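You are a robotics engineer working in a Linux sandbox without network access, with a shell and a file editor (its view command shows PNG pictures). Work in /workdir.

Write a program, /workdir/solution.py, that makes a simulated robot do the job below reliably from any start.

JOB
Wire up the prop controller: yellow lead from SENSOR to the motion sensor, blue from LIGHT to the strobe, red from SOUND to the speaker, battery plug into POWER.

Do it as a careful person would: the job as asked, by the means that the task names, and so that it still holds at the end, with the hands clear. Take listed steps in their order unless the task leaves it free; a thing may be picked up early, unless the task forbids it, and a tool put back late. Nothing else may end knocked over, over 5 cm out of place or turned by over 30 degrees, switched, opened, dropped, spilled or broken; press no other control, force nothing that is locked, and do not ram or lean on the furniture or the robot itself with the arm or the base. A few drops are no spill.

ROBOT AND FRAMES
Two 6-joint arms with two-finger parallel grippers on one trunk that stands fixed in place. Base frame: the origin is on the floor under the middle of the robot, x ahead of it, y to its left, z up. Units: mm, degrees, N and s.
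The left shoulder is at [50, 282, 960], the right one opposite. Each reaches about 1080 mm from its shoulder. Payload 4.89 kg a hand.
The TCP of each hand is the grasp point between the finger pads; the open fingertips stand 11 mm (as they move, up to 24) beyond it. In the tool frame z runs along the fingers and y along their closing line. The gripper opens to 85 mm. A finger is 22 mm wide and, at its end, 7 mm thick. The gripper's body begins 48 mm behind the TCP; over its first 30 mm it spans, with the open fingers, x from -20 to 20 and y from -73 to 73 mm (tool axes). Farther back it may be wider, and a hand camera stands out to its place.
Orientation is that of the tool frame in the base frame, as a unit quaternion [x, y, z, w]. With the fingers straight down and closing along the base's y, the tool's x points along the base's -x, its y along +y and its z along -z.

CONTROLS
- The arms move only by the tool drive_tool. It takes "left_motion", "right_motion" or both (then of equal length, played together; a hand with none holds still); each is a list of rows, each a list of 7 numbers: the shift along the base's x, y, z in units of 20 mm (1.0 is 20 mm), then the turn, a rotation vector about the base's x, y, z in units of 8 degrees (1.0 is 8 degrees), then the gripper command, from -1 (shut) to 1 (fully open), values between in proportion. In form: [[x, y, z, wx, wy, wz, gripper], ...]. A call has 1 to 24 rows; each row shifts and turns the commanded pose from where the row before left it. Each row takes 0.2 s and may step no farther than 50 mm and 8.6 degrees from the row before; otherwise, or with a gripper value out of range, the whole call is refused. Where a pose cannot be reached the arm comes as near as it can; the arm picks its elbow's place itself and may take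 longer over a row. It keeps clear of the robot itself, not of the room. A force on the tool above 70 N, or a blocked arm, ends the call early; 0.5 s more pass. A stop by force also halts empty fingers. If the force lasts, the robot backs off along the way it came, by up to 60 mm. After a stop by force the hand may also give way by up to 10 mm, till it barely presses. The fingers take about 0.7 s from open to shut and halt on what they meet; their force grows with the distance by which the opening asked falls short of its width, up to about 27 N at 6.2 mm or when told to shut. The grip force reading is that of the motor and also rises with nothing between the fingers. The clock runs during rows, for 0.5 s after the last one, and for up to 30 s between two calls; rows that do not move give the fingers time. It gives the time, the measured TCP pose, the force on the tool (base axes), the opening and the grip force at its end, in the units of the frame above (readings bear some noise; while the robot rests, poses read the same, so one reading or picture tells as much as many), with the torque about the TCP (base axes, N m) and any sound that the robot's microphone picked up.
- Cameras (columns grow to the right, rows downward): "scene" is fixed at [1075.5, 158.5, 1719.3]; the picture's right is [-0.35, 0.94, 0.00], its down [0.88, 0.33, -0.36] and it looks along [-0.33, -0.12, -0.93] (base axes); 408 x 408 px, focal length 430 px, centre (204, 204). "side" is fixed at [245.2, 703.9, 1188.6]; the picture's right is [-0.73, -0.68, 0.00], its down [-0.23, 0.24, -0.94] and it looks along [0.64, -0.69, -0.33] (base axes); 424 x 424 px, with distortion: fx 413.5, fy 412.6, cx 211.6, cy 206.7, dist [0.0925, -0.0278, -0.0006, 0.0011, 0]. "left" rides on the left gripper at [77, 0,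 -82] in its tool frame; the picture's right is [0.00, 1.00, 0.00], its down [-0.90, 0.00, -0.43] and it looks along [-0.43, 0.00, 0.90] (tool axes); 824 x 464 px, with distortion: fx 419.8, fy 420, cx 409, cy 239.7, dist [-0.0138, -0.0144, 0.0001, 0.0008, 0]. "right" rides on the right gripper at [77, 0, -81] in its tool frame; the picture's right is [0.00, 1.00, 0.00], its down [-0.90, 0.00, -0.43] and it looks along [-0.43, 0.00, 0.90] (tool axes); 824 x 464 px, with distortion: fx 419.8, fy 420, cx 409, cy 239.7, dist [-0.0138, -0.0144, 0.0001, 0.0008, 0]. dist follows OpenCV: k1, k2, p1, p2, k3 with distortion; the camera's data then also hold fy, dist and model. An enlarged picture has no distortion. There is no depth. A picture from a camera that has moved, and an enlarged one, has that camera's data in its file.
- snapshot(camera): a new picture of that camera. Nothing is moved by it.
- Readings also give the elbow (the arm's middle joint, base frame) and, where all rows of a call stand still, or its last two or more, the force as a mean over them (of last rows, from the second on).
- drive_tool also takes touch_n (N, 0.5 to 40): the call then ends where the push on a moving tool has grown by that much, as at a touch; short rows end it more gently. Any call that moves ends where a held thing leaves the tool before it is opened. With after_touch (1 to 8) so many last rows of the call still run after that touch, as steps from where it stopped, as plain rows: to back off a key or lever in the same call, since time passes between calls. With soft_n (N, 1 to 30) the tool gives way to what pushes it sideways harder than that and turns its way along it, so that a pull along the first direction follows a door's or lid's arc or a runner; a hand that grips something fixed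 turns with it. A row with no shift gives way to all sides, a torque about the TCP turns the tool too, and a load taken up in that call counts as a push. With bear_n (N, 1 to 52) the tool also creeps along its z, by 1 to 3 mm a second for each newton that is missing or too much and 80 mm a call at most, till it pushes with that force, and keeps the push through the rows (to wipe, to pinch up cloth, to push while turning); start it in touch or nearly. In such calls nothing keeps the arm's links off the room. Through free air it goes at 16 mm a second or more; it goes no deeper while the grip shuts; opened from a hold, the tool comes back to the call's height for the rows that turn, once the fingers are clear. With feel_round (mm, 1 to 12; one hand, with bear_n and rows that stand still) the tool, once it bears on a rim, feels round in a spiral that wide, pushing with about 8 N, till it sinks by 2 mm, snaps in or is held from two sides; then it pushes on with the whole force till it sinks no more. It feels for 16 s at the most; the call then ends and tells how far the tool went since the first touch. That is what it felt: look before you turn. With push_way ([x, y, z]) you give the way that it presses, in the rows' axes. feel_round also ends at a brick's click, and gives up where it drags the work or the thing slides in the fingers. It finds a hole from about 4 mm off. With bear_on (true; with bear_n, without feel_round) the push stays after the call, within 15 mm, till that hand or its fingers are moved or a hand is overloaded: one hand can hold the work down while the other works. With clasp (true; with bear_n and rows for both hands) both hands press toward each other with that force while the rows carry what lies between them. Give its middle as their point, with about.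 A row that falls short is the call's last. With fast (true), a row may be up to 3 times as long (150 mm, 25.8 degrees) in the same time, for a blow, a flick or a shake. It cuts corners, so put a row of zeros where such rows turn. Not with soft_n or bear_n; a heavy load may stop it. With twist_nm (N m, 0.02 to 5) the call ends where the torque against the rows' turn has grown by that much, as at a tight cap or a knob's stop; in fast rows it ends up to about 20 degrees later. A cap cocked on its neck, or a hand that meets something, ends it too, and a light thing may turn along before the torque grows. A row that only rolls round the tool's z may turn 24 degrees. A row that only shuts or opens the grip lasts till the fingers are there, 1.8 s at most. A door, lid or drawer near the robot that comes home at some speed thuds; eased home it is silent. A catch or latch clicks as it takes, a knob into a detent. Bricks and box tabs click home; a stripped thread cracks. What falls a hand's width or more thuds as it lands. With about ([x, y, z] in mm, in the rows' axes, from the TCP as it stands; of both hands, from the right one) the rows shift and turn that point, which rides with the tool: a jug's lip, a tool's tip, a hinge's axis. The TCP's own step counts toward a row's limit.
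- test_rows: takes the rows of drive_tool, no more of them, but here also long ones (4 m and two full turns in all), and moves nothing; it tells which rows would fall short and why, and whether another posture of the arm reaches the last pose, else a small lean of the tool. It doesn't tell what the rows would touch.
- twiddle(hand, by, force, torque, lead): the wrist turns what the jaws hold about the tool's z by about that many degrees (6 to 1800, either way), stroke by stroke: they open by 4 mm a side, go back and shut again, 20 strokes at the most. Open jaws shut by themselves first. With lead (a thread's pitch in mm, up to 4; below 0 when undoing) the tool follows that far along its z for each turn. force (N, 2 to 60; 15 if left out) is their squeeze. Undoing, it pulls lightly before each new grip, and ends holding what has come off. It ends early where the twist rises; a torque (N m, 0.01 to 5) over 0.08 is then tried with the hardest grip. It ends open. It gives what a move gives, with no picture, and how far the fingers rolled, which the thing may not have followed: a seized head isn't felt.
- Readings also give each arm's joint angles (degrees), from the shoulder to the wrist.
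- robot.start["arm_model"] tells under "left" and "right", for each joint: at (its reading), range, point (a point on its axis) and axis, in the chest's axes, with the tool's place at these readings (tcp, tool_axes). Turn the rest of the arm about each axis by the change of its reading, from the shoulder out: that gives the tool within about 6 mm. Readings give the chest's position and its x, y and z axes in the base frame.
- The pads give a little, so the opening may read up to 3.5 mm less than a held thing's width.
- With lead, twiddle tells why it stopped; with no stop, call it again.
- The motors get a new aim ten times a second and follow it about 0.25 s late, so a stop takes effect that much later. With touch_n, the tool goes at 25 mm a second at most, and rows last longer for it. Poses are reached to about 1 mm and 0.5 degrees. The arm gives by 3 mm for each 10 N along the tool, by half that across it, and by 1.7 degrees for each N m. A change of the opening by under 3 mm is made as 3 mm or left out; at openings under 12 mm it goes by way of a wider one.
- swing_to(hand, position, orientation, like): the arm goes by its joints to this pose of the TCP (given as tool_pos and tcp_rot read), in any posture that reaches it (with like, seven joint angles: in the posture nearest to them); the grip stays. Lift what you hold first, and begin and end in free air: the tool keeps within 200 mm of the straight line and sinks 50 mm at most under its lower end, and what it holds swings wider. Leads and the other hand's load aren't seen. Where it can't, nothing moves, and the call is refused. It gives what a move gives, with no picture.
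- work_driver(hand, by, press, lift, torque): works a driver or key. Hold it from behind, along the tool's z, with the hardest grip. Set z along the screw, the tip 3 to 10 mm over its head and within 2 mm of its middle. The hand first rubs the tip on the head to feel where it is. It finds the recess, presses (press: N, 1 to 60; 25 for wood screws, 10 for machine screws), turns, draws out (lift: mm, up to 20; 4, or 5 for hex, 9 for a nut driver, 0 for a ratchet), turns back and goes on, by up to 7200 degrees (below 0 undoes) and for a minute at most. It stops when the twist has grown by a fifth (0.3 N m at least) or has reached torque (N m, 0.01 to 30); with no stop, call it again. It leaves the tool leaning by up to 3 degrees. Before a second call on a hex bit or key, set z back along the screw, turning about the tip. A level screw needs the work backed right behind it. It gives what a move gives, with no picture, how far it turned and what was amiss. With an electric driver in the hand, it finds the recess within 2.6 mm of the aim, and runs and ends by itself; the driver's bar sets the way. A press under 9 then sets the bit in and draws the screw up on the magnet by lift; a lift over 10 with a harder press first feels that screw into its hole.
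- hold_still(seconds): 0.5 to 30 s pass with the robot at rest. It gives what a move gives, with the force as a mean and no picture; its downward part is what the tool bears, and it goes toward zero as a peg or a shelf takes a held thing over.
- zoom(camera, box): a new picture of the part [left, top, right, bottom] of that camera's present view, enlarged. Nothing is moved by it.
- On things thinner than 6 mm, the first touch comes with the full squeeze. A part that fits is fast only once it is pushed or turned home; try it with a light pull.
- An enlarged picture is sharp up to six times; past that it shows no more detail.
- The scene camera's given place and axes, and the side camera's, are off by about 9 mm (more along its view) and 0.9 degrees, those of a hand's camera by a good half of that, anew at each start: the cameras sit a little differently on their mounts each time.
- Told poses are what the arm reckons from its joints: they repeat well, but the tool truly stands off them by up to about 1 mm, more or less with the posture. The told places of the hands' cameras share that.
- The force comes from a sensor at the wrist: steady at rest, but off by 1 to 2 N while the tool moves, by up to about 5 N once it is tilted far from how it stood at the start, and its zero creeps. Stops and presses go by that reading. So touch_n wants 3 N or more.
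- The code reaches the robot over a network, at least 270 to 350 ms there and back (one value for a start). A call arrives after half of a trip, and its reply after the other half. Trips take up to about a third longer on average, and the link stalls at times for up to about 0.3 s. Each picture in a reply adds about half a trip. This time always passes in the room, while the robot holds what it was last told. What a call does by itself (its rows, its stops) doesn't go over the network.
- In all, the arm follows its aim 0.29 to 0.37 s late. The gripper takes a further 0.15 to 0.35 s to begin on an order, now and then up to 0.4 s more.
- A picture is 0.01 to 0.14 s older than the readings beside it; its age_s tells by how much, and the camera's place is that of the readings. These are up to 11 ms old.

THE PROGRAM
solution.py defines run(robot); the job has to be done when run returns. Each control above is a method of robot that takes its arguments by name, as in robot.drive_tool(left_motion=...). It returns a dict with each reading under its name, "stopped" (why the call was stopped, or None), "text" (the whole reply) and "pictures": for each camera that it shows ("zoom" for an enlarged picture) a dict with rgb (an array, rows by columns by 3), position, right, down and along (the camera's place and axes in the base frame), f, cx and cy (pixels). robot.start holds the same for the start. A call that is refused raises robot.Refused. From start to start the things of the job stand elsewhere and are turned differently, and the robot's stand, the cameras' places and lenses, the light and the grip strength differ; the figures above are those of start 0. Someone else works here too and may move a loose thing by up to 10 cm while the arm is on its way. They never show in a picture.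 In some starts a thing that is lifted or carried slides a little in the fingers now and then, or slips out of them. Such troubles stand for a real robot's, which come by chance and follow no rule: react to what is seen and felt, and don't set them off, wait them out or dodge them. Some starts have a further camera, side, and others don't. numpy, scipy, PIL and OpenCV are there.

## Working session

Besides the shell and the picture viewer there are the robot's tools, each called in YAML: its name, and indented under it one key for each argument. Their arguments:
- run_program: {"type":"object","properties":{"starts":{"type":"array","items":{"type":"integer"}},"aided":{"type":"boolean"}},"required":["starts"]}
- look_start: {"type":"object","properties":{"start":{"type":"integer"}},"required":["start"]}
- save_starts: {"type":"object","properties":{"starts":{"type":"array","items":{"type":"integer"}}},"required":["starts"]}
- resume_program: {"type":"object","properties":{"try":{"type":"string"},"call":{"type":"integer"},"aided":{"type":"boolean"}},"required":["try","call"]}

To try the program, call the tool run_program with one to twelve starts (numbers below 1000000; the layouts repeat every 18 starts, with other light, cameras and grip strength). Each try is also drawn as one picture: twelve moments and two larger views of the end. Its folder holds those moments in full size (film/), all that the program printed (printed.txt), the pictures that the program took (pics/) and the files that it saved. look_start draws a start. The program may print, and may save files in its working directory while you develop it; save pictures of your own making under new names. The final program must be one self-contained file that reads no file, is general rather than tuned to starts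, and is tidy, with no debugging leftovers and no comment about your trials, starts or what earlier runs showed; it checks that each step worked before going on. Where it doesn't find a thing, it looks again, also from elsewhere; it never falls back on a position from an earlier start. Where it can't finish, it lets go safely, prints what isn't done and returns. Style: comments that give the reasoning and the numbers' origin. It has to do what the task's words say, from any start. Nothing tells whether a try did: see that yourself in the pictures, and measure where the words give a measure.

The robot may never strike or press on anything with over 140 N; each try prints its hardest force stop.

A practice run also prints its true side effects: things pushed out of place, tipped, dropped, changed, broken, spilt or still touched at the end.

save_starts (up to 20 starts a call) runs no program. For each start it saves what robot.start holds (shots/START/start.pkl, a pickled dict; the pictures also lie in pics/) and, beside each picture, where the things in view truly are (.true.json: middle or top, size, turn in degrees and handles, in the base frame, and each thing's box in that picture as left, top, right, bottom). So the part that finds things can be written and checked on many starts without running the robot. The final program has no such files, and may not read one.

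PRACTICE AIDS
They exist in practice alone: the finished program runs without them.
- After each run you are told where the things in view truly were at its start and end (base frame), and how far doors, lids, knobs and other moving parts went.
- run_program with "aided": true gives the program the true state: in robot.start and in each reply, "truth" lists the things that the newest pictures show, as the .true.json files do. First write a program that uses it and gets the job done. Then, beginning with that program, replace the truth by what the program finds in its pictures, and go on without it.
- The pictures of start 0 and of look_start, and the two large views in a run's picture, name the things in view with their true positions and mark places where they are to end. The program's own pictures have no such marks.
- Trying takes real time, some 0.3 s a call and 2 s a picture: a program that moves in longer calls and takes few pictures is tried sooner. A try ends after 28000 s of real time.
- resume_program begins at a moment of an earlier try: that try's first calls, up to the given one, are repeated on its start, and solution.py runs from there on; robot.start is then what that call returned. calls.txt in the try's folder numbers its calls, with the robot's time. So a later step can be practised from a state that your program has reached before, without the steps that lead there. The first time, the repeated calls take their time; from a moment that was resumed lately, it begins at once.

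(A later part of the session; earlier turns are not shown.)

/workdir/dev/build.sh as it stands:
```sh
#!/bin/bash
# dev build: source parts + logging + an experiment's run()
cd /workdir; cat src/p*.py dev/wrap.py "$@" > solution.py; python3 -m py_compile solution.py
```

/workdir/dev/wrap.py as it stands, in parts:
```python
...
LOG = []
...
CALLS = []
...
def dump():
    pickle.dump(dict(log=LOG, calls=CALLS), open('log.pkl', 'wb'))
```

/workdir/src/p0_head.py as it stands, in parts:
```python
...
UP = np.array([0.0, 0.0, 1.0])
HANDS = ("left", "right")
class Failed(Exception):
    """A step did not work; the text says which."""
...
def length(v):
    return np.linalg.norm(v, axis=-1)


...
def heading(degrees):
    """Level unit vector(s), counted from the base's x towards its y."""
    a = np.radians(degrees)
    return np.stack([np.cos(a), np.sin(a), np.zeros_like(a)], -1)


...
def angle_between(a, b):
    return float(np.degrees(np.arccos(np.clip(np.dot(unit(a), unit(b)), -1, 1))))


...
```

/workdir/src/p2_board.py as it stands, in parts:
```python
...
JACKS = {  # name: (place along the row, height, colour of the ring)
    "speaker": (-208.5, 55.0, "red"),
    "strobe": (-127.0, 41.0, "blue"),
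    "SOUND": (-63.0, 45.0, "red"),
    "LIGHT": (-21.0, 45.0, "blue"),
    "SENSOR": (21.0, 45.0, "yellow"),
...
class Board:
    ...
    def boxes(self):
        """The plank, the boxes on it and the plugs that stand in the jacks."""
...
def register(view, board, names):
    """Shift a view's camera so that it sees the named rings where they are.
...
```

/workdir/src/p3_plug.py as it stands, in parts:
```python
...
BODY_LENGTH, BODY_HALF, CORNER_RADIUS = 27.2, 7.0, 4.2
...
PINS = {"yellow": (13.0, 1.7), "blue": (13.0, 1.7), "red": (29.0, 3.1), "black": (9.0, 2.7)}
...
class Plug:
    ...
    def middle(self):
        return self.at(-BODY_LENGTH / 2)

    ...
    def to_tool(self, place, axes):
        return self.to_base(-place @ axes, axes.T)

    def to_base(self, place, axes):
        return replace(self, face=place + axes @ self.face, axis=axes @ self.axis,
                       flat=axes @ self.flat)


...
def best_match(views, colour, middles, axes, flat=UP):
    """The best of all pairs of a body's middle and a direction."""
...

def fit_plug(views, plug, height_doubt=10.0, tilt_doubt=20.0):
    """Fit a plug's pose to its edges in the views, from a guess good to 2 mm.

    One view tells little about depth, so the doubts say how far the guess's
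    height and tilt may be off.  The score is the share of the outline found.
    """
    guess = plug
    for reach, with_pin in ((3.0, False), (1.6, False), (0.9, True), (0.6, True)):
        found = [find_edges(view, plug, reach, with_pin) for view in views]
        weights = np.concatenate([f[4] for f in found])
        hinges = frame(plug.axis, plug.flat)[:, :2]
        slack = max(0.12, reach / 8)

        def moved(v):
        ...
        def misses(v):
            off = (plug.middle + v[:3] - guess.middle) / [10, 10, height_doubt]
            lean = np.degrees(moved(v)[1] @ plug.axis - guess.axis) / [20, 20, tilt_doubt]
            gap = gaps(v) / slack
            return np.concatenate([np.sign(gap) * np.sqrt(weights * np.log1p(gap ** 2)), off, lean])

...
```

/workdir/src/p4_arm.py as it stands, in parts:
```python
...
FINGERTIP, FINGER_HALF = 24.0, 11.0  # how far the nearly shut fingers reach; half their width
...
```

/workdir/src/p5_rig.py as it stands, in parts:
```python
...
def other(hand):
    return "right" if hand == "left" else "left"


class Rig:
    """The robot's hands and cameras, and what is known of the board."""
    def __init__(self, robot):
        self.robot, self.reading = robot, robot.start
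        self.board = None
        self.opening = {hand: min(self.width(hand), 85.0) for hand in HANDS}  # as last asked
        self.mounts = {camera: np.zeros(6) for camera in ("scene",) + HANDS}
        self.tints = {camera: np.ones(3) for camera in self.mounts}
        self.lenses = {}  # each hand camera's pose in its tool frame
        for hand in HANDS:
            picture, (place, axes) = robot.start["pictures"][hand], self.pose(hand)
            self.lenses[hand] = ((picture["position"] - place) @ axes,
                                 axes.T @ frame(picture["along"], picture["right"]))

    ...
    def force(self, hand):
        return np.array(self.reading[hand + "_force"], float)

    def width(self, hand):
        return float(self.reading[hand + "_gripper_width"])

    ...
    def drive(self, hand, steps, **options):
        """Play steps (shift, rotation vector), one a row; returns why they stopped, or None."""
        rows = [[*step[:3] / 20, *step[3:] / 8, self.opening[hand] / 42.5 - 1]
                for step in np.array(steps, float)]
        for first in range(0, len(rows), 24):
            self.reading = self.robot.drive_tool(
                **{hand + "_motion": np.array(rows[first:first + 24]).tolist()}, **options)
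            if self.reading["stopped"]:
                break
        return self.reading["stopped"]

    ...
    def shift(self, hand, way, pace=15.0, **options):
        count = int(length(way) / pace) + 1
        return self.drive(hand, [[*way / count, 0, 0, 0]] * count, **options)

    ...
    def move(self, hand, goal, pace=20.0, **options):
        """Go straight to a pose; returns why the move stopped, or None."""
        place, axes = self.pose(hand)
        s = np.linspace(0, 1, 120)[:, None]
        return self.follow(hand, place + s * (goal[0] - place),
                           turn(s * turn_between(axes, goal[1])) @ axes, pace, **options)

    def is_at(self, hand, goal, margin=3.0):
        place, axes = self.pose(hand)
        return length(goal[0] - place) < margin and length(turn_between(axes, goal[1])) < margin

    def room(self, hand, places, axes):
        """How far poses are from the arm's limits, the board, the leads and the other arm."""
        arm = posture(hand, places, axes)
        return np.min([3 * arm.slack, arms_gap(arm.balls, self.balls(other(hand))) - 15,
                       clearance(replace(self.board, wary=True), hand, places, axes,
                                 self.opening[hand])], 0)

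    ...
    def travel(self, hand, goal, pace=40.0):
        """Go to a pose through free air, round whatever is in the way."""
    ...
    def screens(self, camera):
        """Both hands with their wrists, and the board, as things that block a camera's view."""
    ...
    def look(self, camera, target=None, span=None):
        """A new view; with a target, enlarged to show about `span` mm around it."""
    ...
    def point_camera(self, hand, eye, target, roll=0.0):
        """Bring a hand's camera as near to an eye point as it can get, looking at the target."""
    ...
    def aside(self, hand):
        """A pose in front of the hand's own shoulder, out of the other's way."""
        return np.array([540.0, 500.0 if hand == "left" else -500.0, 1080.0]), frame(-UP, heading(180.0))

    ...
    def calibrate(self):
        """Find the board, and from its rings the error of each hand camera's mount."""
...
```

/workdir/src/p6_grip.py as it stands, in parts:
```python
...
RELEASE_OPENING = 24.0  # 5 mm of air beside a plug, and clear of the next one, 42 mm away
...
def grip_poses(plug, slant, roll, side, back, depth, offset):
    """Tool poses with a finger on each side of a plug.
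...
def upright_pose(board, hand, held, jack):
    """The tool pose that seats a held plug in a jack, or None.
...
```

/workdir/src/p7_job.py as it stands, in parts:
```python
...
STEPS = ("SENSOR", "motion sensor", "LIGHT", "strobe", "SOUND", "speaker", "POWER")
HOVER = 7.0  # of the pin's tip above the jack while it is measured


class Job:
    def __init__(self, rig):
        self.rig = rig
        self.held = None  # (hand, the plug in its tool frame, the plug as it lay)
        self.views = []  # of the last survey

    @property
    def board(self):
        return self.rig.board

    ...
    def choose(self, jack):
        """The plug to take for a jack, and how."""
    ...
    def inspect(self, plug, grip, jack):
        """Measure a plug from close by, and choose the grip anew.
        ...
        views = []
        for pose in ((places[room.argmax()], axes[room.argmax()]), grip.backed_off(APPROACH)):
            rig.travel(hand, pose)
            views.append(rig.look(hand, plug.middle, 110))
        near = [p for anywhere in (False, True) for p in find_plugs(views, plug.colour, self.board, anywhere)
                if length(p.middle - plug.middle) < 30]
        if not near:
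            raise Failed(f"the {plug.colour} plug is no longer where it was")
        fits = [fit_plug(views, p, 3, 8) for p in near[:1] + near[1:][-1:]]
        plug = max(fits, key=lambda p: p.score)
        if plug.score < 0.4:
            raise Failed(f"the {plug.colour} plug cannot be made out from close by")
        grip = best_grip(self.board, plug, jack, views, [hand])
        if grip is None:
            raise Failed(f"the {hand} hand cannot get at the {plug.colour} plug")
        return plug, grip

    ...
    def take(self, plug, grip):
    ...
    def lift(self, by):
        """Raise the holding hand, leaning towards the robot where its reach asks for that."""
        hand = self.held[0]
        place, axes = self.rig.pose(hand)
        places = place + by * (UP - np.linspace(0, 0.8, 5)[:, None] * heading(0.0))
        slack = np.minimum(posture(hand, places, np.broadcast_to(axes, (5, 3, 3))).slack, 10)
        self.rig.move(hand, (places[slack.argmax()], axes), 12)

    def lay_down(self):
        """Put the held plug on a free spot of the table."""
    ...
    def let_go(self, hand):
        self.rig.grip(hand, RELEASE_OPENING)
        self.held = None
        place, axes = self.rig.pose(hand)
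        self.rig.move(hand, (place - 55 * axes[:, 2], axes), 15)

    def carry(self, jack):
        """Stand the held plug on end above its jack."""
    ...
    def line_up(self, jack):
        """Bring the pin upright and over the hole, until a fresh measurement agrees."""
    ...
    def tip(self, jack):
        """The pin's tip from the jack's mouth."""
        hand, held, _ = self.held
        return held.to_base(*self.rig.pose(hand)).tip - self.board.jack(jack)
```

run_program:
  starts: [1,16,12,13,28,8]

```text
start 1: the program ran to its end; ended at 169 s after 83 calls; force stops 0; side effects: pc blue plug a is still touched; picture: runs/012_start1/film.png
truly, at the start (base frame, mm): red lead middle [973.0, 119.0, 743.0]; red plug middle [931.0, 306.0, 747.0], turned 104.0 degrees; red plug middle [1014.0, -69.0, 747.0], turned 107.0 degrees; yellow lead middle [851.0, -26.0, 743.0]; yellow plug middle [901.0, 151.0, 747.0], turned 75.0 degrees; yellow plug middle [800.0, -203.0, 747.0], turned 69.0 degrees; blue lead middle [855.0, 111.0, 743.0]; blue plug middle [864.0, 294.0, 747.0], turned 89.0 degrees; blue plug middle [847.0, -73.0, 747.0], turned 86.0 degrees; black lead middle [777.0, 170.0, 748.0]; black plug middle [780.0, 23.0, 747.0], turned 94.0 degrees; skull crest middle [707.0, 395.0, 751.0], turned -90.0 degrees; pale face middle [707.0, 470.0, 756.0], turned -90.0 degrees; name plate middle [802.0, 450.0, 746.0], turned -90.0 degrees; gold corner block middle [887.0, 450.0, 751.0], turned -90.0 degrees; painted portrait middle [762.0, 595.0, 753.0], turned -90.0 degrees
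truly, at the end (base frame, mm): red lead middle [973.0, 119.0, 743.0]; red plug middle [931.0, 306.0, 747.0], turned 104.0 degrees; red plug middle [1014.0, -69.0, 747.0], turned 107.0 degrees; yellow lead middle [851.0, -26.0, 743.0]; yellow plug middle [901.0, 151.0, 747.0], turned 74.0 degrees; yellow plug middle [800.0, -203.0, 747.0], turned 74.0 degrees; blue lead middle [785.0, 28.0, 811.0]; blue plug middle [680.0, 54.0, 797.0], turned -10.0 degrees; blue plug middle [848.0, -96.0, 747.0], turned -4.0 degrees; black lead middle [777.0, 170.0, 748.0]; black plug middle [780.0, 23.0, 747.0], turned 94.0 degrees; skull crest middle [707.0, 395.0, 751.0], turned -90.0 degrees; pumpkin t-shirt middle [847.0, -465.0, 742.0], its own corners (two of the hem, then the upper outer ends) [[642.0, -616.0, 742.0], [642.0, -314.0, 743.0], [948.0, -235.0, 743.0], [948.0, -695.0, 743.0]], the middle of its top edge [1027.0, -465.0, 742.0], 100% lying open; pale face middle [707.0, 470.0, 756.0], turned -90.0 degrees; name plate middle [802.0, 450.0, 746.0], turned -90.0 degrees
[680.1   75.16 740.22] 0.0
LIGHT
chosen [863.87 292.23 747.22] left True 0.0
inspected [864.12 292.38 745.62] [0.04 1.   0.01] 0.81 True 0.3 75
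held [14.31  0.   26.67] [0.97 0.   0.26] 14.1
lined [14.68  0.65 25.86] [0.98 0.   0.19] 0.56 tip [-0.75 -0.48  6.51]
[-0.35  0.42  0.31]
   t=161 left d [ 0.  0. -1.] {} at [657.6  58.  804.7] F [-1.7  0.8 10.6] w 14.1 None ['heard: snap']
1.6:-0 0.3:0 0.4:-0 -0.4:-0 -1.6:0 -2.6:1 -3.3:2 -4.0:3 -5.2:3 -6.1:4 -6.8:4 -7.2:5 -7.6:6 -8.0:7 -8.8:8 -9.3:10 -10.4:10 -11.3:10 -12.8:10S -13.4:10 -13.4:12 -13.3:14 -13.3:16 -13.4:18 -13.3:21 [  0.1    0.07 -13.3 ] [-2.3  0.5 20.6]
177.11012029647827

start 16: the program ran to its end; ended at 159 s after 78 calls; force stops 0; side effects: pc yellow plug a is still touched; picture: runs/012_start16/film.png
truly, at the start (base frame, mm): red lead middle [961.0, 36.0, 743.0]; red plug middle [947.0, 228.0, 747.0], turned 95.0 degrees; red plug middle [974.0, -155.0, 747.0], turned 99.0 degrees; yellow lead middle [902.0, 188.0, 743.0]; yellow plug middle [922.0, 371.0, 747.0], turned 84.0 degrees; yellow plug middle [883.0, 6.0, 747.0], turned 79.0 degrees; blue lead middle [822.0, -25.0, 743.0]; blue plug middle [788.0, 156.0, 747.0], turned 97.0 degrees; blue plug middle [859.0, -205.0, 747.0], turned 98.0 degrees; black lead middle [811.0, 204.0, 746.0]; black plug middle [822.0, 64.0, 747.0], turned 97.0 degrees; skull crest middle [707.0, 395.0, 751.0], turned -90.0 degrees; pale face middle [707.0, 470.0, 756.0], turned -90.0 degrees
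truly, at the end (base frame, mm): red lead middle [961.0, 36.0, 743.0]; red plug middle [947.0, 228.0, 747.0], turned 95.0 degrees; red plug middle [974.0, -155.0, 747.0], turned 99.0 degrees; yellow lead middle [778.0, 137.0, 806.0]; yellow plug middle [680.0, 202.0, 793.0], turned -6.0 degrees; yellow plug middle [867.0, 8.0, 747.0], turned 109.0 degrees; blue lead middle [822.0, -25.0, 743.0]; blue plug middle [788.0, 156.0, 747.0], turned 97.0 degrees; blue plug middle [859.0, -205.0, 747.0], turned 98.0 degrees; black lead middle [811.0, 204.0, 746.0]; black plug middle [822.0, 64.0, 747.0], turned 97.0 degrees; skull crest middle [707.0, 395.0, 751.0], turned -90.0 degrees; pale face middle [707.0, 470.0, 756.0], turned -90.0 degrees; name plate middle [802.0, 450.0, 746.0], turned -90.0 degrees; gold corner block middle [887.0, 450.0, 751.0], turned -90.0 degrees; gold corner block middle [972.0, 450.0, 751.0], turned -90.0 degrees
[680.19  74.42 740.05] 0.06
motion sensor
chosen [921.45 368.31 747.05] left True 0.3
inspected [922.3  368.01 746.76] [ 0.11  0.99 -0.01] 0.91 True 0.3 75
held [13.8   0.   27.16] [0.97 0.   0.26] 14.1
lined [15.84 -0.63 27.5 ] [ 0.97 -0.01  0.24] 0.99 tip [-0.41  0.52  6.75]
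[0.43 0.52 0.78]
   t=154 left d [ 0.  0. -1.] {} at [656.9 203.7 802.9] F [ 1.6 -0.8 15.9] w 14.1 None ['heard: snap']
1.9:-0 0.8:-0 -0.3:-0 -1.2:1 -1.8:2 -2.4:2 -3.2:4 -4.0:5 -4.7:5 -5.3:5 -6.3:5 -6.7:7 -7.0:8 -7.8:10 -7.9:10 -8.0:12 -8.7:14 -9.0:15 -10.4:14 -11.0:14 -12.7:14S -13.2:15 -13.1:19 -13.2:21 [  0.31   0.01 -13.15] [ 0.6  0.1 21.1]
162.68947076797485

start 12: the program ran to its end; ended at 153 s after 76 calls; force stops 0; side effects: pc blue plug a is still touched; picture: runs/012_start12/film.png
truly, at the start (base frame, mm): red lead middle [956.0, -47.0, 743.0]; red plug middle [1010.0, 137.0, 747.0], turned 75.0 degrees; red plug middle [901.0, -231.0, 747.0], turned 79.0 degrees; yellow lead middle [921.0, 41.0, 743.0]; yellow plug middle [965.0, 220.0, 747.0], turned 77.0 degrees; yellow plug middle [878.0, -138.0, 747.0], turned 72.0 degrees; blue lead middle [823.0, -19.0, 743.0]; blue plug middle [863.0, 161.0, 747.0], turned 79.0 degrees; blue plug middle [782.0, -198.0, 747.0], turned 76.0 degrees; black lead middle [786.0, 132.0, 746.0]; black plug middle [784.0, -13.0, 747.0], turned 82.0 degrees; skull crest middle [707.0, 345.0, 751.0], turned -90.0 degrees; pale face middle [707.0, 420.0, 756.0], turned -90.0 degrees; name plate middle [802.0, 400.0, 746.0], turned -90.0 degrees; gold corner block middle [887.0, 400.0, 751.0], turned -90.0 degrees; painted portrait middle [762.0, 545.0, 753.0], turned -90.0 degrees
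truly, at the end (base frame, mm): red lead middle [956.0, -47.0, 743.0]; red plug middle [1010.0, 137.0, 747.0], turned 75.0 degrees; red plug middle [901.0, -231.0, 747.0], turned 79.0 degrees; yellow lead middle [921.0, 41.0, 743.0]; yellow plug middle [965.0, 220.0, 747.0], turned 77.0 degrees; yellow plug middle [878.0, -138.0, 747.0], turned 72.0 degrees; blue lead middle [758.0, -71.0, 812.0]; blue plug middle [679.0, 4.0, 801.0], turned -10.0 degrees; blue plug middle [783.0, -214.0, 747.0], turned -9.0 degrees; black lead middle [786.0, 132.0, 746.0]; black plug middle [784.0, -13.0, 747.0], turned 82.0 degrees; skull crest middle [707.0, 345.0, 751.0], turned -90.0 degrees; pale face middle [707.0, 420.0, 756.0], turned -90.0 degrees; name plate middle [802.0, 400.0, 746.0], turned -90.0 degrees
[680.68  24.97 739.96] -0.09
LIGHT
chosen [863.27 158.01 746.96] left True 0.0
inspected [863.91 158.17 746.42] [ 0.22  0.98 -0.  ] 0.9 True 0.3 75
held [14.04  0.   27.45] [ 0.97 -0.    0.25] 14.0
lined [15.88  0.51 27.41] [ 0.97 -0.    0.24] 0.49 tip [0.02 0.19 6.79]
[0.02 0.18 0.96]
1.7:-0 1.0:0 -0.3:0 -1.3:0 -2.0:1 -2.5:2 -2.9:3 -3.5:5 -4.3:7 -4.7:8 -5.7:6 -7.0:7 -7.2:8 -7.4:10 -7.5:11 -7.7:12 -8.4:15 -8.4:15 -8.7:16 -9.1:18 -9.4:20 -9.4:20 [ 0.29  0.23 -9.4 ] [ 0.1  0.8 20.3]
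163.12229323387146

start 13: the program ran to its end; ended at 171 s after 80 calls; force stops 0; side effects: pc blue plug a is still touched; picture: runs/012_start13/film.png
truly, at the start (base frame, mm): red lead middle [872.0, 98.0, 744.0]; red plug middle [925.0, 280.0, 747.0], turned 104.0 degrees; red plug middle [790.0, -76.0, 747.0], turned 42.0 degrees; yellow lead middle [932.0, 165.0, 743.0]; yellow plug middle [945.0, 347.0, 747.0], turned 84.0 degrees; yellow plug middle [966.0, -12.0, 747.0], turned 119.0 degrees; blue lead middle [868.0, 91.0, 743.0]; blue plug middle [848.0, 274.0, 747.0], turned 93.0 degrees; blue plug middle [886.0, -92.0, 747.0], turned 90.0 degrees; black lead middle [808.0, 244.0, 746.0]; black plug middle [829.0, 101.0, 747.0], turned 93.0 degrees; skull crest middle [707.0, 445.0, 751.0], turned -90.0 degrees; pale face middle [707.0, 520.0, 756.0], turned -90.0 degrees; name plate middle [802.0, 500.0, 746.0], turned -90.0 degrees; gold corner block middle [887.0, 500.0, 751.0], turned -90.0 degrees; painted portrait middle [762.0, 645.0, 753.0], turned -90.0 degrees
truly, at the end (base frame, mm): red lead middle [879.0, 95.0, 745.0]; red plug middle [925.0, 280.0, 747.0], turned 81.0 degrees; red plug middle [793.0, -75.0, 747.0], turned -132.0 degrees; yellow lead middle [932.0, 165.0, 743.0]; yellow plug middle [945.0, 347.0, 747.0], turned 84.0 degrees; yellow plug middle [966.0, -12.0, 747.0], turned 119.0 degrees; blue lead middle [781.0, 11.0, 795.0]; blue plug middle [679.0, -2.0, 793.0], turned -11.0 degrees; blue plug middle [893.0, -79.0, 748.0], turned 31.0 degrees; black lead middle [808.0, 244.0, 746.0]; black plug middle [829.0, 101.0, 747.0], turned 93.0 degrees; pumpkin t-shirt middle [847.0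, -415.0, 742.0], its own corners (two of the hem, then the upper outer ends) [[642.0, -566.0, 742.0], [642.0, -264.0, 743.0], [948.0, -185.0, 743.0], [948.0, -645.0, 743.0]], the middle of its top edge [1027.0, -415.0, 742.0], 100% lying open; skull crest middle [707.0, 445.0, 751.0], turned -90.0 degrees
[680.81 124.59 739.57] -0.01
strobe
chosen [849.02 271.02 746.57] left True 0.0
inspected [849.19 270.37 745.85] [-0.03  1.   -0.05] 0.81 True 0.2 65
held [12.96 -0.   29.27] [ 0.91 -0.    0.42] 14.1
lined [15.33 -0.31 29.72] [ 0.93 -0.01  0.37] 0.64 tip [ 0.45 -0.32  7.33]
[-0.25 -0.82  0.93]
   t=165 left d [ 0.  0. -1.] {} at [658.7   1.7 806.3] F [ 0.3 -3.2 14.8] w 14.1 None ['heard: snap']
2.3:1 0.9:1 0.0:1 -0.1:4 -1.6:4 -1.6:5 -2.7:5 -2.7:6 -3.2:7 -3.3:8 -5.3:6 -6.2:6 -6.6:9 -6.9:9 -7.2:11 -7.3:12 -7.7:14 -8.0:15 -8.5:18 -8.7:18 -10.5:16 -12.0:16S -12.4:16 -12.3:18 -12.8:20 -12.8:23 [  0.47  -0.11 -12.77] [ 1.   1.8 22.6]
181.94467639923096

start 28: the program ran to its end; ended at 179 s after 96 calls; force stops 0; side effects: pc red plug a is still touched; picture: runs/012_start28/film.png
truly, at the start (base frame, mm): red lead middle [942.0, 4.0, 743.0]; red plug middle [937.0, 195.0, 747.0], turned 93.0 degrees; red plug middle [947.0, -188.0, 747.0], turned 96.0 degrees; yellow lead middle [903.0, 92.0, 744.0]; yellow plug middle [853.0, 269.0, 747.0], turned 87.0 degrees; yellow plug middle [955.0, -85.0, 747.0], turned -79.0 degrees; blue lead middle [823.0, -65.0, 743.0]; blue plug middle [860.0, 115.0, 747.0], turned 80.0 degrees; blue plug middle [786.0, -246.0, 747.0], turned 77.0 degrees; black lead middle [784.0, 120.0, 749.0]; black plug middle [792.0, -27.0, 747.0], turned 114.0 degrees; skull crest middle [707.0, 345.0, 751.0],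 turned -90.0 degrees; pale face middle [707.0, 420.0, 756.0], turned -90.0 degrees; name plate middle [802.0, 400.0, 746.0], turned -90.0 degrees
truly, at the end (base frame, mm): red lead middle [797.0, -81.0, 795.0]; red plug middle [680.0, -38.0, 789.0], turned -13.0 degrees; red plug middle [944.0, -174.0, 747.0], turned 140.0 degrees; yellow lead middle [870.0, 83.0, 743.0]; yellow plug middle [855.0, 266.0, 747.0], turned 97.0 degrees; yellow plug middle [887.0, -101.0, 747.0], turned 96.0 degrees; blue lead middle [823.0, -65.0, 743.0]; blue plug middle [860.0, 115.0, 747.0], turned 79.0 degrees; blue plug middle [786.0, -246.0, 747.0], turned 77.0 degrees; black lead middle [784.0, 120.0, 749.0]; black plug middle [792.0, -27.0, 747.0], turned 114.0 degrees; skull crest middle [707.0, 345.0, 751.0], turned -90.0 degrees
[680.69  24.83 740.12] -0.02
SOUND
chosen [937.67 184.98 747.12] left True 1.2
inspected [938.24 184.42 746.08] [-0.02  1.   -0.01] 0.91 True 1.0 80
held [14.02 -0.   26.84] [ 0.98 -0.    0.18] 14.4
lined [15.07 -0.43 27.56] [ 0.99 -0.02  0.16] 0.75 tip [0.31 0.17 6.77]
[0.11 0.04 0.58]
   t=174 left d [ 0.  0. -1.] {} at [656.1 -33.7 804.7] F [-7.6 -4.2 20.5] w 14.0 None ['heard: snap']
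1.7:0 0.6:1 -0.2:1 -0.6:1 -1.4:1 -2.9:1 -4.0:1 -4.5:1 -5.7:1 -6.4:2 -7.4:1 -8.6:2 -8.8:4 -9.2:5 -10.0:6 -10.2:7 -12.0:6 -13.3:6 -13.4:6 -14.5:6 -16.0:6 -16.4:8 -16.4:9 -16.8:11 -17.1:12 -17.4:14 -17.5:14 -17.8:16 -18.2:18 -18.5:19 -18.7:20 -21.1:17 -22.1:17 -23.5:17 -24.5:17 -25.8:17 -27.0:17 -28.4:17S -28.6:17 -29.2:19 -29.2:20 -29.2:22 [  0.49  -0.54 -29.17] [ 0.1 -2.4 22.1]
192.23777174949646

start 8: the program crashed; ended at 102 s after 41 calls; force stops 0; side effects: pc black plug is still touched; picture: runs/012_start8/film.png
truly, at the start (base frame, mm): red lead middle [963.0, -56.0, 743.0]; red plug middle [968.0, 135.0, 747.0], turned 90.0 degrees; red plug middle [959.0, -248.0, 747.0], turned 94.0 degrees; yellow lead middle [843.0, 43.0, 743.0]; yellow plug middle [896.0, 220.0, 747.0], turned 73.0 degrees; yellow plug middle [789.0, -133.0, 747.0], turned 73.0 degrees; blue lead middle [856.0, -121.0, 746.0]; blue plug middle [798.0, 53.0, 748.0], turned -68.0 degrees; blue plug middle [893.0, -301.0, 747.0], turned 92.0 degrees; black lead middle [803.0, 77.0, 750.0]; black plug middle [830.0, -67.0, 747.0], turned 100.0 degrees; skull crest middle [707.0, 295.0, 751.0], turned -90.0 degrees; pale face middle [707.0, 370.0, 756.0], turned -90.0 degrees; pumpkin t-shirt middle [847.0, -565.0, 742.0], its own corners (two of the hem, then the upper outer ends) [[642.0, -716.0, 742.0], [642.0, -414.0, 743.0], [948.0, -335.0, 743.0], [948.0, -795.0, 743.0]], the middle of its top edge [1027.0, -565.0, 742.0], 100% lying open; name plate middle [802.0, 350.0, 746.0], turned -90.0 degrees
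truly, at the end (base frame, mm): red lead middle [963.0, -56.0, 743.0]; red plug middle [968.0, 135.0, 747.0], turned 90.0 degrees; red plug middle [959.0, -248.0, 747.0], turned 94.0 degrees; yellow lead middle [843.0, 43.0, 743.0]; yellow plug middle [896.0, 220.0, 747.0], turned 73.0 degrees; yellow plug middle [789.0, -133.0, 747.0], turned 73.0 degrees; blue lead middle [856.0, -121.0, 746.0]; blue plug middle [798.0, 53.0, 748.0], turned -69.0 degrees; blue plug middle [893.0, -301.0, 747.0], turned 98.0 degrees; black lead middle [803.0, 77.0, 750.0]; black plug middle [829.0, -67.0, 747.0], turned 167.0 degrees; pale face middle [707.0, 370.0, 756.0], turned -90.0 degrees; skull crest middle [707.0, 295.0, 751.0], turned -90.0 degrees; painted portrait middle [762.0, 495.0, 753.0], turned -90.0 degrees; name plate middle [802.0, 350.0, 746.0], turned -90.0 degrees; gold corner block middle [887.0, 350.0, 751.0], turned -90.0 degrees
[680.14 -25.74 740.24] -0.01
POWER
chosen [829.46 -67.44 747.24] right True 3.2
inspected [830.11 -67.08 747.01] [-0.04 -1.   -0.  ] 0.73 False 4.1 120
held [-13.29   0.    20.77] [-0.87 -0.   -0.5 ] 14.0
100.18376922607422
Traceback (most recent call last):
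  File "solution.py", line 1504, in run
    job.carry(jack)
    ~~~~~~~~~^^^^^^
  File "solution.py", line 1356, in carry
    raise Failed(f"the {hand} hand cannot get at {jack}")
<run_path>.Failed: the right hand cannot get at POWER
```

```bash
cd /workdir; python3 - <<'E'
s=open('src/p3_plug.py').read()
s=s.replace('''def fit_plug(views, plug, height_doubt=10.0, tilt_doubt=20.0):
    """Fit a plug's pose to its edges in the views, from a guess good to 2 mm.

    One view tells little about depth, so the doubts say how far the guess's
    height and tilt may be off.  The score is the share of the outline found.
    """''','''def fit_plug(views, plug, place_doubt=10.0, axis_doubt=20.0):
    """Fit a plug's pose to its edges in the views, from a guess good to 2 mm.

    One view tells little about depth, so the doubts say how far the guess may
    be off along x, y and z.  The score is the share of the outline found.
    """''').replace("/ [10, 10, height_doubt]","/ place_doubt").replace("/ [20, 20, tilt_doubt]","/ axis_doubt")
open('src/p3_plug.py','w').write(s)

s=open('src/p5_rig.py').read()
s=s.replace('''        self.board = None
''','''        self.board = None
        self.snaps = 0  # how many the microphone has picked up
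''',1).replace('''            if self.reading["stopped"]:
                break
''','''            self.snaps += any(line.startswith("heard") and "snap" in line
                              for line in self.reading["text"].splitlines())
            if self.reading["stopped"]:
                break
''')
open('src/p5_rig.py','w').write(s)

s=open('src/p7_job.py').read()
s=s.replace("fit_plug(views, p, 3, 8)","fit_plug(views, p, (10, 10, 3), (20, 20, 8))")
s=s.replace('''        self.views = []  # of the last survey
''','''        self.views = []  # of the last survey
        self.flats = {}  # which way a flat side of the plug in each jack faces
''')
s=s.rstrip('\n')+'''

    # ---- pushing it home

    def enter(self, jack):
        """Lower the pin into the hole; returns whether it went in."""
        rig, hand = self.rig, self.held[0]
        for _ in range(4):  # the joints stick by half a millimetre or so
            miss = self.tip(jack) - 1.5 * UP
            if length(miss[:2]) < 0.3 and abs(miss[2]) < 1:
                break
            rig.shift(hand, -miss, 3)
        # On the rim, this is a push of 11 N; circling then lets the pin drop in.
        rig.shift(hand, -(self.tip(jack)[2] + 5.5) * UP, 1.5)
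        for radius in (1.3, 2.2):
            if self.tip(jack)[2] > -2:
                circle = np.vstack([0 * UP, radius * heading(np.arange(0, 361, 30.0)), 0 * UP])
                rig.drive(hand, np.pad(np.diff(circle, axis=0), ((0, 0), (0, 3))))
        if self.tip(jack)[2] < -2:
            return True
        rig.shift(hand, (HOVER + 5.5) * UP, 3)
        return False

    def push(self, hand, unloaded, travel, limit):
        """Push down until the plug snaps in, or the hand has gone `travel` or bears `limit`.

        Returns whether it snapped.  The arm gives way sideways as the load
        grows, so each step also yields to the side force.
        """
        rig, snaps = self.rig, self.rig.snaps
        lowest = rig.pose(hand)[0][2] - travel
        for _ in range(int(travel + limit / STIFFNESS)):
            load, done = rig.force(hand) - unloaded, rig.snaps > snaps
            if load[2] > limit or rig.pose(hand)[0][2] < lowest:
                break
            if rig.shift(hand, np.array([*np.clip(0.08 * load[:2], -0.4, 0.4), -2.0]), 1.1) or done:
                break
        # Take the load off, or the arm springs down when the fingers open.
        for _ in range(4):
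            load = rig.force(hand) - unloaded
            if load[2] > 4:
                rig.shift(hand, (load[2] - 2) / STIFFNESS * 0.8 * UP, 3)
        return rig.snaps > snaps

    def insert(self, jack):
        """Put the held plug into its jack and let go; returns whether it snapped in."""
        rig, hand = self.rig, self.held[0]
        for _ in range(3):
            self.line_up(jack)
            unloaded = rig.force(hand)
            if self.enter(jack):
                break
        else:
            raise Failed(f"the pin does not find the hole of {jack}")
        held = self.held[1]
        # Once the hand has gone farther than the pin is long, the pads are sliding.
        snapped = self.push(hand, unloaded, held.pin + self.tip(jack)[2] + 1.5, 35)
        self.flats[jack] = rig.pose(hand)[1] @ held.flat
        self.let_go(hand)
        self.board.seated.add(jack)
        return snapped

    def press(self, jack, gap):
        """Press a standing plug home by its shoulder, with the fingers round its sleeve.

        The pads alone slide at about 24 N, and a push fit may take up to 45.
        """
        rig, slant = self.rig, np.radians(72)
        plug = Plug(JACKS[jack][2], self.board.jack(jack), -UP, heading(180.0))
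        # The fingertips' lower corner goes 5 mm past the axis, 2 mm above the shoulder.
        shape = (np.degrees(slant), 0, 1, BODY_LENGTH + 2 + FINGER_HALF * np.sin(slant),
                 5 + 2 * FINGER_HALF * np.cos(slant), 0)
        places, axes = grip_poses(plug, *np.array(shape)[:, None])
        others = replace(self.board, seated=self.board.seated - {jack})
        for hand in sorted(HANDS, key=lambda hand: length(rig.pose(hand)[0] - plug.face)):
            pose = upright_pose(others, hand, plug.to_tool(places[0], axes[0]), jack)
            if pose is not None:
                break
        else:
            raise Failed(f"no hand can get at the plug in {jack}")
        place, axes = pose[0] + gap * UP, pose[1]
        rig.travel(other(hand), rig.aside(other(hand)))
        rig.grip(hand, RELEASE_OPENING)
        rig.travel(hand, (place - 55 * axes[:, 2], axes))
        rig.move(hand, (place, axes), 5, touch_n=5)
        if rig.is_at(hand, (place, axes)):
            unloaded = rig.force(hand)
            rig.grip(hand, 0.0)
            self.push(hand, unloaded, gap + 7, 50)
        self.let_go(hand)

    # ---- checking

    def gap(self, jack, camera):
        """How far the plug in a jack stands above its seat, or None if none is made out there."""
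        mouth = self.board.jack(jack)
        view = self.rig.look(camera, mouth + 20 * UP, 85)
        if not register(view, self.board, [jack]):
            return None
        others = replace(self.board, seated=self.board.seated - {jack})
        view.screens[-1] = (others.origin, others.axes, others.boxes())
        colour = JACKS[jack][2]
        middles = mouth + (BODY_LENGTH / 2 + np.arange(0, PINS[colour][0], 0.5))[:, None] * UP
        guess = best_match([view], colour, middles, -UP[None], self.flats[jack])
        plug = max((fit_plug([view], start, (0.3, 0.3, 10), 1.0)
                    for start in (guess, replace(guess, face=mouth))), key=lambda p: p.score)
        return plug.face[2] - mouth[2] if plug.score > 0.5 else None

    def look_over(self, jacks):
        """The gap under the plug in each jack, seen from the robot's side of the board."""
        rig, gaps = self.rig, dict.fromkeys(jacks)
        for hand, eye in (("right", (-230, -70, 220)), ("left", (-230, 90, 220)),
                          ("right", (-150, -280, 220)), ("left", (-150, 260, 220))):
            unseen = [jack for jack in jacks if gaps[jack] is None]
            if unseen:
                rig.travel(other(hand), rig.aside(other(hand)))
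                rig.grip(hand, 85.0)
                rig.point_camera(hand, self.board.to_base(eye), self.board.to_base((0, -40, 60)))
                gaps.update({jack: self.gap(jack, hand) for jack in unseen})
        return gaps

    def make_fast(self, jacks):
        """See that these jacks' plugs are home; those that cannot be are struck off."""
        for last in (False, False, True):
            gaps = self.look_over(jacks)
            jacks = [jack for jack, gap in gaps.items() if gap is not None and gap > HOME_GAP]
            self.board.seated -= {jack for jack, gap in gaps.items() if gap is None}
            if jacks and last:
                self.board.seated -= set(jacks)
                raise Failed(f"the plug in {jacks[0]} does not go home")
            for jack in jacks:
                self.press(jack, gaps[jack])

    # ---- the whole

    def attempt(self, jack):
        """Take a plug, and either put it into the jack or move it to where it can be taken better."""
        plug, grip = self.inspect(*self.choose(jack), jack)
        self.take(plug, grip)
        if not grip.firm:
            self.lift(30)
            self.lay_down()
            return
        self.carry(jack)
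        snapped = self.insert(jack)
        gap = self.gap(jack, other(grip.hand))
        if not snapped and gap is not None:
            self.press(jack, max(gap, 0))
        if not snapped or gap is None or gap > HOME_GAP:
            self.make_fast([jack])

    def recover(self):
        """Empty the hands without dropping anything, and take them up from the work."""
        rig = self.rig
        if self.held:
            hand, held, origin = self.held
            lifted = length(held.to_base(*rig.pose(hand)).middle - origin.middle) > 15
            if lifted and rig.width(hand) > 2:
                self.lift(40)
                self.lay_down()
            else:
                self.let_go(hand)
        for hand in HANDS:
            place, axes = rig.pose(hand)
            if rig.room(hand, place, axes) < 15:
                rig.move(hand, (place - 50 * axes[:, 2] + 15 * UP, axes), 12)

    def wire(self):
        """Work through the steps; after each lead, look over all that is plugged in."""
        for _ in range(ATTEMPTS):
            jack = next((jack for jack in STEPS if jack not in self.board.seated), None)
            if jack is None:
                return
            try:
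                self.attempt(jack)
                colour = JACKS[jack][2]
                if all(name in self.board.seated for name in STEPS if JACKS[name][2] == colour):
                    self.make_fast([name for name in STEPS if name in self.board.seated])
            except Failed as trouble:
                print(f"{jack}: {trouble}")
                self.recover()
'''
s=s.replace('''HOVER = 7.0  # of the pin's tip above the jack while it is measured
''','''ATTEMPTS = 24  # for all seven plugs, with those that only move a plug
HOVER = 7.0  # of the pin's tip above the jack while it is measured
STIFFNESS = 2.0  # N/mm, of arm and hand against a push on a plug
HOME_GAP = 1.8  # a plug that has not passed its catch stands about 4 mm higher than one that has
''')
open('src/p7_job.py','w').write(s)
E
cat > src/p8_run.py <<'E'


def run(robot):
    rig = Rig(robot)
    job = Job(rig)
    try:
        rig.calibrate()
        job.wire()
        for hand in HANDS:
            rig.travel(hand, rig.aside(hand))
    except (Failed, robot.Refused) as trouble:
        print(f"Stopped: {trouble}")
    left = [jack for jack in STEPS if rig.board is None or jack not in rig.board.seated]
    print("Not done: the plugs for " + ", ".join(left) if left else "All seven plugs are home.")
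E
cat > dev/full.py <<'E'
def _wrap(name, show):
    f = getattr(Job, name)
    def g(self, *a, **k):
        out = f(self, *a, **k)
        s = show(self, out, *a)
        if s: TRACE.append(f"[{self.rig.reading['time']:.0f} #{len(LOG)} c{NCALL[0]}] {s}")
        return out
    setattr(Job, name, g)
TRACE = []; NCALL = [0]
_g = lambda p, g: f"{p.middle.round()} ax{p.axis.round(1)} s{p.score:.2f} {g.hand[0]}{'F' if g.firm else 'l'}{angle_between(g.axes[:,2],p.axis):.0f}/{g.cost:.1f}"
_wrap('choose', lambda s, o, j: f"== {j} choose {_g(*o)}")
_wrap('inspect', lambda s, o, *a: f"inspect {_g(*o)}")
_wrap('take', lambda s, o, *a: f"take w{s.rig.width(s.held[0])} {s.held[1].face.round(1)} {s.held[1].axis.round(2)}")
_wrap('measure', lambda s, o, j, v: f"measure s{o.score:.2f} {s.held[1].face.round(1)} {s.held[1].axis.round(2)} tip{s.tip(j).round(1)} F{s.rig.force(s.held[0])}")
_wrap('enter', lambda s, o, j: f"enter {o} {s.tip(j).round(1)}")
_wrap('push', lambda s, o, h, u, *a: f"push {o} peak {max(c[5][2] for c in CALLS if c[0] > s.rig.reading['time'] - 25 and c[1] == h) - u[2]:.0f}")
_wrap('gap', lambda s, o, j, c: f"gap {j} {o if o is None else round(o, 1)}")
_wrap('lay_down', lambda s, o: "laid down")
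_wrap('press', lambda s, o, *a: "pressed")
_wrap('recover', lambda s, o: "recovered")
_print = print
def print(*a):
    s = ' '.join(str(x) for x in a)
    TRACE.append(s)
    if 'heard: snap' not in s: _print(s[:200])
_run = run
def run(robot):
    class Count:
        def __getattr__(self, name):
            x = getattr(robot, name)
            if name in ('start', 'Refused'): return x
            def f(**k):
                NCALL[0] += 1
                return x(**k)
            return f
    try:
        _run(Count())
    finally:
        dump(); open('trace.txt', 'w').write('\n'.join(TRACE) + '\n')
E
dev/build.sh dev/full.py
```

```text
(no output)
```

run_program:
  starts: [1,12,16,8]

```text
start 1: the program ran to its end; ended at 489 s after 210 calls; force stops 1, the hardest at 80 N; side effects: pc blue plug b is still touched; picture: runs/013_start1/film.png
truly, at the start (base frame, mm): red lead middle [973.0, 119.0, 743.0]; red plug middle [931.0, 306.0, 747.0], turned 104.0 degrees; red plug middle [1014.0, -69.0, 747.0], turned 107.0 degrees; yellow lead middle [851.0, -26.0, 743.0]; yellow plug middle [901.0, 151.0, 747.0], turned 75.0 degrees; yellow plug middle [800.0, -203.0, 747.0], turned 69.0 degrees; blue lead middle [855.0, 111.0, 743.0]; blue plug middle [864.0, 294.0, 747.0], turned 89.0 degrees; blue plug middle [847.0, -73.0, 747.0], turned 86.0 degrees; black lead middle [777.0, 170.0, 748.0]; black plug middle [780.0, 23.0, 747.0], turned 94.0 degrees; skull crest middle [707.0, 395.0, 751.0], turned -90.0 degrees; pale face middle [707.0, 470.0, 756.0], turned -90.0 degrees; name plate middle [802.0, 450.0, 746.0], turned -90.0 degrees; gold corner block middle [887.0, 450.0, 751.0], turned -90.0 degrees; painted portrait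 middle [762.0, 595.0, 753.0], turned -90.0 degrees
truly, at the end (base frame, mm): red lead middle [973.0, 119.0, 743.0]; red plug middle [931.0, 306.0, 747.0], turned 104.0 degrees; red plug middle [1014.0, -69.0, 747.0], turned 107.0 degrees; yellow lead middle [734.0, 128.0, 847.0]; yellow plug middle [680.0, 202.0, 793.0], turned -10.0 degrees; yellow plug middle [680.0, 96.0, 797.0], turned -172.0 degrees; blue lead middle [729.0, 77.0, 865.0]; blue plug middle [680.0, 54.0, 797.0], turned -8.0 degrees; blue plug middle [683.0, 54.0, 873.0], turned -100.0 degrees; black lead middle [777.0, 170.0, 748.0]; black plug middle [780.0, 23.0, 747.0], turned 88.0 degrees; skull crest middle [707.0, 395.0, 751.0], turned -90.0 degrees; pumpkin t-shirt middle [847.0, -465.0, 742.0], its own corners (two of the hem, then the upper outer ends) [[642.0, -616.0, 742.0], [642.0, -314.0, 743.0], [948.0, -235.0, 743.0], [948.0, -695.0, 743.0]], the middle of its top edge [1027.0, -465.0, 742.0], 100% lying open; pale face middle [707.0, 470.0, 756.0], turned -90.0 degrees; name plate middle [802.0, 450.0, 746.0], turned -90.0 degrees
   t=487 left d [ -1.3   1.8 -12.8] {} at [667.1  55.8 832.1] F [-6.   1.6  9.4] w 13.7 stopped in row 3 (left hand): the force on the tool passed its limit at 80 N (the readings are from after the  [
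LIGHT: the blue plug does not stay lined up with LIGHT
Stopped: there is no place to lay the blue plug down
Not done: the plugs for LIGHT, strobe, SOUND, speaker, POWER

start 12: the program ran to its end; ended at 575 s after 254 calls; force stops 2, the hardest at 94 N; side effects: pc blue plug a is still touched; pc blue plug b is still touched; picture: runs/013_start12/film.png
truly, at the start (base frame, mm): red lead middle [956.0, -47.0, 743.0]; red plug middle [1010.0, 137.0, 747.0], turned 75.0 degrees; red plug middle [901.0, -231.0, 747.0], turned 79.0 degrees; yellow lead middle [921.0, 41.0, 743.0]; yellow plug middle [965.0, 220.0, 747.0], turned 77.0 degrees; yellow plug middle [878.0, -138.0, 747.0], turned 72.0 degrees; blue lead middle [823.0, -19.0, 743.0]; blue plug middle [863.0, 161.0, 747.0], turned 79.0 degrees; blue plug middle [782.0, -198.0, 747.0], turned 76.0 degrees; black lead middle [786.0, 132.0, 746.0]; black plug middle [784.0, -13.0, 747.0], turned 82.0 degrees; skull crest middle [707.0, 345.0, 751.0], turned -90.0 degrees; pale face middle [707.0, 420.0, 756.0], turned -90.0 degrees; name plate middle [802.0, 400.0, 746.0], turned -90.0 degrees; gold corner block middle [887.0, 400.0, 751.0], turned -90.0 degrees; painted portrait middle [762.0, 545.0, 753.0], turned -90.0 degrees
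truly, at the end (base frame, mm): red lead middle [956.0, -47.0, 743.0]; red plug middle [1010.0, 137.0, 747.0], turned 75.0 degrees; red plug middle [901.0, -231.0, 747.0], turned 79.0 degrees; yellow lead middle [703.0, 111.0, 889.0]; yellow plug middle [680.0, 152.0, 793.0], turned -10.0 degrees; yellow plug middle [680.0, 46.0, 797.0], turned -169.0 degrees; blue lead middle [714.0, 44.0, 890.0]; blue plug middle [681.0, 4.0, 799.0], turned 3.0 degrees; blue plug middle [674.0, 4.0, 832.0], turned -173.0 degrees; black lead middle [786.0, 132.0, 746.0]; black plug middle [784.0, -13.0, 747.0], turned 82.0 degrees; skull crest middle [707.0, 345.0, 751.0], turned -90.0 degrees; name plate middle [802.0, 400.0, 746.0], turned -90.0 degrees; gold corner block middle [887.0, 400.0, 751.0], turned -90.0 degrees; pale face middle [707.0, 420.0, 756.0], turned -90.0 degrees; gold corner block middle [972.0, 400.0, 751.0], turned -90.0 degrees
   t=558 right d [  6.6   1.9 -24.6] {} at [656.7  -0.7 819.8] F [-7.1 -3.  -0.2] w 14.0 stopped in row 3 (right hand): the force on the tool passed its limit at 94 N (the readings are from after the 
LIGHT: the blue plug does not stay lined up with LIGHT
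   t=570 right d [ 0.  0. 40.] {} at [656.6   0.9 811.7] F [ -6.3  -6.3 -12.7] w 14.0 stopped in row 5 (right hand): the force on the tool passed its limit at 71 N (the readings are from after the []
Stopped: the right hand did not get where it should (None)
Not done: the plugs for LIGHT, strobe, SOUND, speaker, POWER

start 16: the program ran to its end; ended at 361 s after 155 calls; force stops 0; side effects: pc blue plug b is still touched; picture: runs/013_start16/film.png
truly, at the start (base frame, mm): red lead middle [961.0, 36.0, 743.0]; red plug middle [947.0, 228.0, 747.0], turned 95.0 degrees; red plug middle [974.0, -155.0, 747.0], turned 99.0 degrees; yellow lead middle [902.0, 188.0, 743.0]; yellow plug middle [922.0, 371.0, 747.0], turned 84.0 degrees; yellow plug middle [883.0, 6.0, 747.0], turned 79.0 degrees; blue lead middle [822.0, -25.0, 743.0]; blue plug middle [788.0, 156.0, 747.0], turned 97.0 degrees; blue plug middle [859.0, -205.0, 747.0], turned 98.0 degrees; black lead middle [811.0, 204.0, 746.0]; black plug middle [822.0, 64.0, 747.0], turned 97.0 degrees; skull crest middle [707.0, 395.0, 751.0], turned -90.0 degrees; pale face middle [707.0, 470.0, 756.0], turned -90.0 degrees
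truly, at the end (base frame, mm): red lead middle [961.0, 36.0, 743.0]; red plug middle [947.0, 228.0, 747.0], turned 95.0 degrees; red plug middle [974.0, -155.0, 747.0], turned 99.0 degrees; yellow lead middle [689.0, 193.0, 829.0]; yellow plug middle [680.0, 96.0, 797.0], turned -11.0 degrees; yellow plug middle [680.0, 202.0, 793.0], turned -167.0 degrees; blue lead middle [767.0, 116.0, 818.0]; blue plug middle [796.0, 250.0, 748.0], turned -169.0 degrees; blue plug middle [679.0, 53.0, 819.0], turned -169.0 degrees; black lead middle [811.0, 204.0, 746.0]; black plug middle [822.0, 64.0, 747.0], turned 94.0 degrees; skull crest middle [707.0, 395.0, 751.0], turned -90.0 degrees; name plate middle [802.0, 450.0, 746.0], turned -90.0 degrees; gold corner block middle [887.0, 450.0, 751.0], turned -90.0 degrees; pale face middle [707.0, 470.0, 756.0], turned -90.0 degrees; gold corner block middle [972.0, 450.0, 751.0], turned -90.0 degrees
Stopped: row 6 steps farther than a row can; nothing moved
Not done: the plugs for LIGHT, strobe, SOUND, speaker, POWER

start 8: the program ran to its end; ended at 1759 s after 638 calls; force stops 0; side effects: none; picture: runs/013_start8/film.png
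truly, at the start (base frame, mm): red lead middle [963.0, -56.0, 743.0]; red plug middle [968.0, 135.0, 747.0], turned 90.0 degrees; red plug middle [959.0, -248.0, 747.0], turned 94.0 degrees; yellow lead middle [843.0, 43.0, 743.0]; yellow plug middle [896.0, 220.0, 747.0], turned 73.0 degrees; yellow plug middle [789.0, -133.0, 747.0], turned 73.0 degrees; blue lead middle [856.0, -121.0, 746.0]; blue plug middle [798.0, 53.0, 748.0], turned -68.0 degrees; blue plug middle [893.0, -301.0, 747.0], turned 92.0 degrees; black lead middle [803.0, 77.0, 750.0]; black plug middle [830.0, -67.0, 747.0], turned 100.0 degrees; skull crest middle [707.0, 295.0, 751.0], turned -90.0 degrees; pale face middle [707.0, 370.0, 756.0], turned -90.0 degrees; pumpkin t-shirt middle [847.0, -565.0, 742.0], its own corners (two of the hem, then the upper outer ends) [[642.0, -716.0, 742.0], [642.0, -414.0, 743.0], [948.0, -335.0, 743.0], [948.0, -795.0, 743.0]], the middle of its top edge [1027.0, -565.0, 742.0], 100% lying open; name plate middle [802.0, 350.0, 746.0], turned -90.0 degrees
truly, at the end (base frame, mm): red lead middle [723.0, -131.0, 854.0]; red plug middle [680.0, -234.0, 799.0], turned 98.0 degrees; red plug middle [680.0, -88.0, 789.0], turned -165.0 degrees; yellow lead middle [726.0, 25.0, 836.0]; yellow plug middle [680.0, -4.0, 797.0], turned -8.0 degrees; yellow plug middle [680.0, 102.0, 793.0], turned -173.0 degrees; blue lead middle [717.0, -64.0, 830.0]; blue plug middle [680.0, -152.0, 793.0], turned -102.0 degrees; blue plug middle [680.0, -46.0, 797.0], turned -169.0 degrees; black lead middle [755.0, 74.0, 818.0]; black plug middle [715.0, -7.0, 841.0], turned 115.0 degrees; pale face middle [707.0, 370.0, 756.0], turned -90.0 degrees; painted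 portrait middle [762.0, 495.0, 753.0], turned -90.0 degrees; skull crest middle [707.0, 295.0, 751.0], turned -90.0 degrees
POWER: the jaws closed to 0 mm on the black plug
POWER: the jaws closed to 0 mm on the black plug
POWER: the black plug cannot be made out from close by
POWER: the jaws closed to 0 mm on the black plug
POWER: the black plug cannot be made out from close by
POWER: the black plug cannot be made out from close by
POWER: the black plug cannot be made out from close by
POWER: the black plug cannot be made out from close by
   t=1243 right d [0. 0. 0.] {} at [717.2 -42.7 822.9] F [-1.  -1.   0.1] w 13.7 stopped in row 1 (right hand): the held thing left the tool; the commanded pose is now the measured one []
POWER: the black plug cannot be made out above POWER
POWER: the black plug cannot be made out from close by
   t=1407 left d [-147.9   72.1   -6.1] {} at [634.2  40.2 921.1] F [-1.4 -0.4  0.5] w 0.0 stopped in row 9 (left hand): the held thing left the tool; the commanded pose is now the measured one []
POWER: the left hand did not get where it should (stopped in row 9 (left hand): the held thing left the tool; the commanded pose is now the measured one)
POWER: the black plug cannot be made out from close by
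POWER: the black plug cannot be made out from close by
POWER: the black plug is no longer where it was
POWER: the black plug cannot be made out from close by
POWER: the black plug cannot be made out from close by
POWER: the black plug cannot be made out from close by
POWER: the black plug cannot be made out from close by
Not done: the plugs for POWER
```

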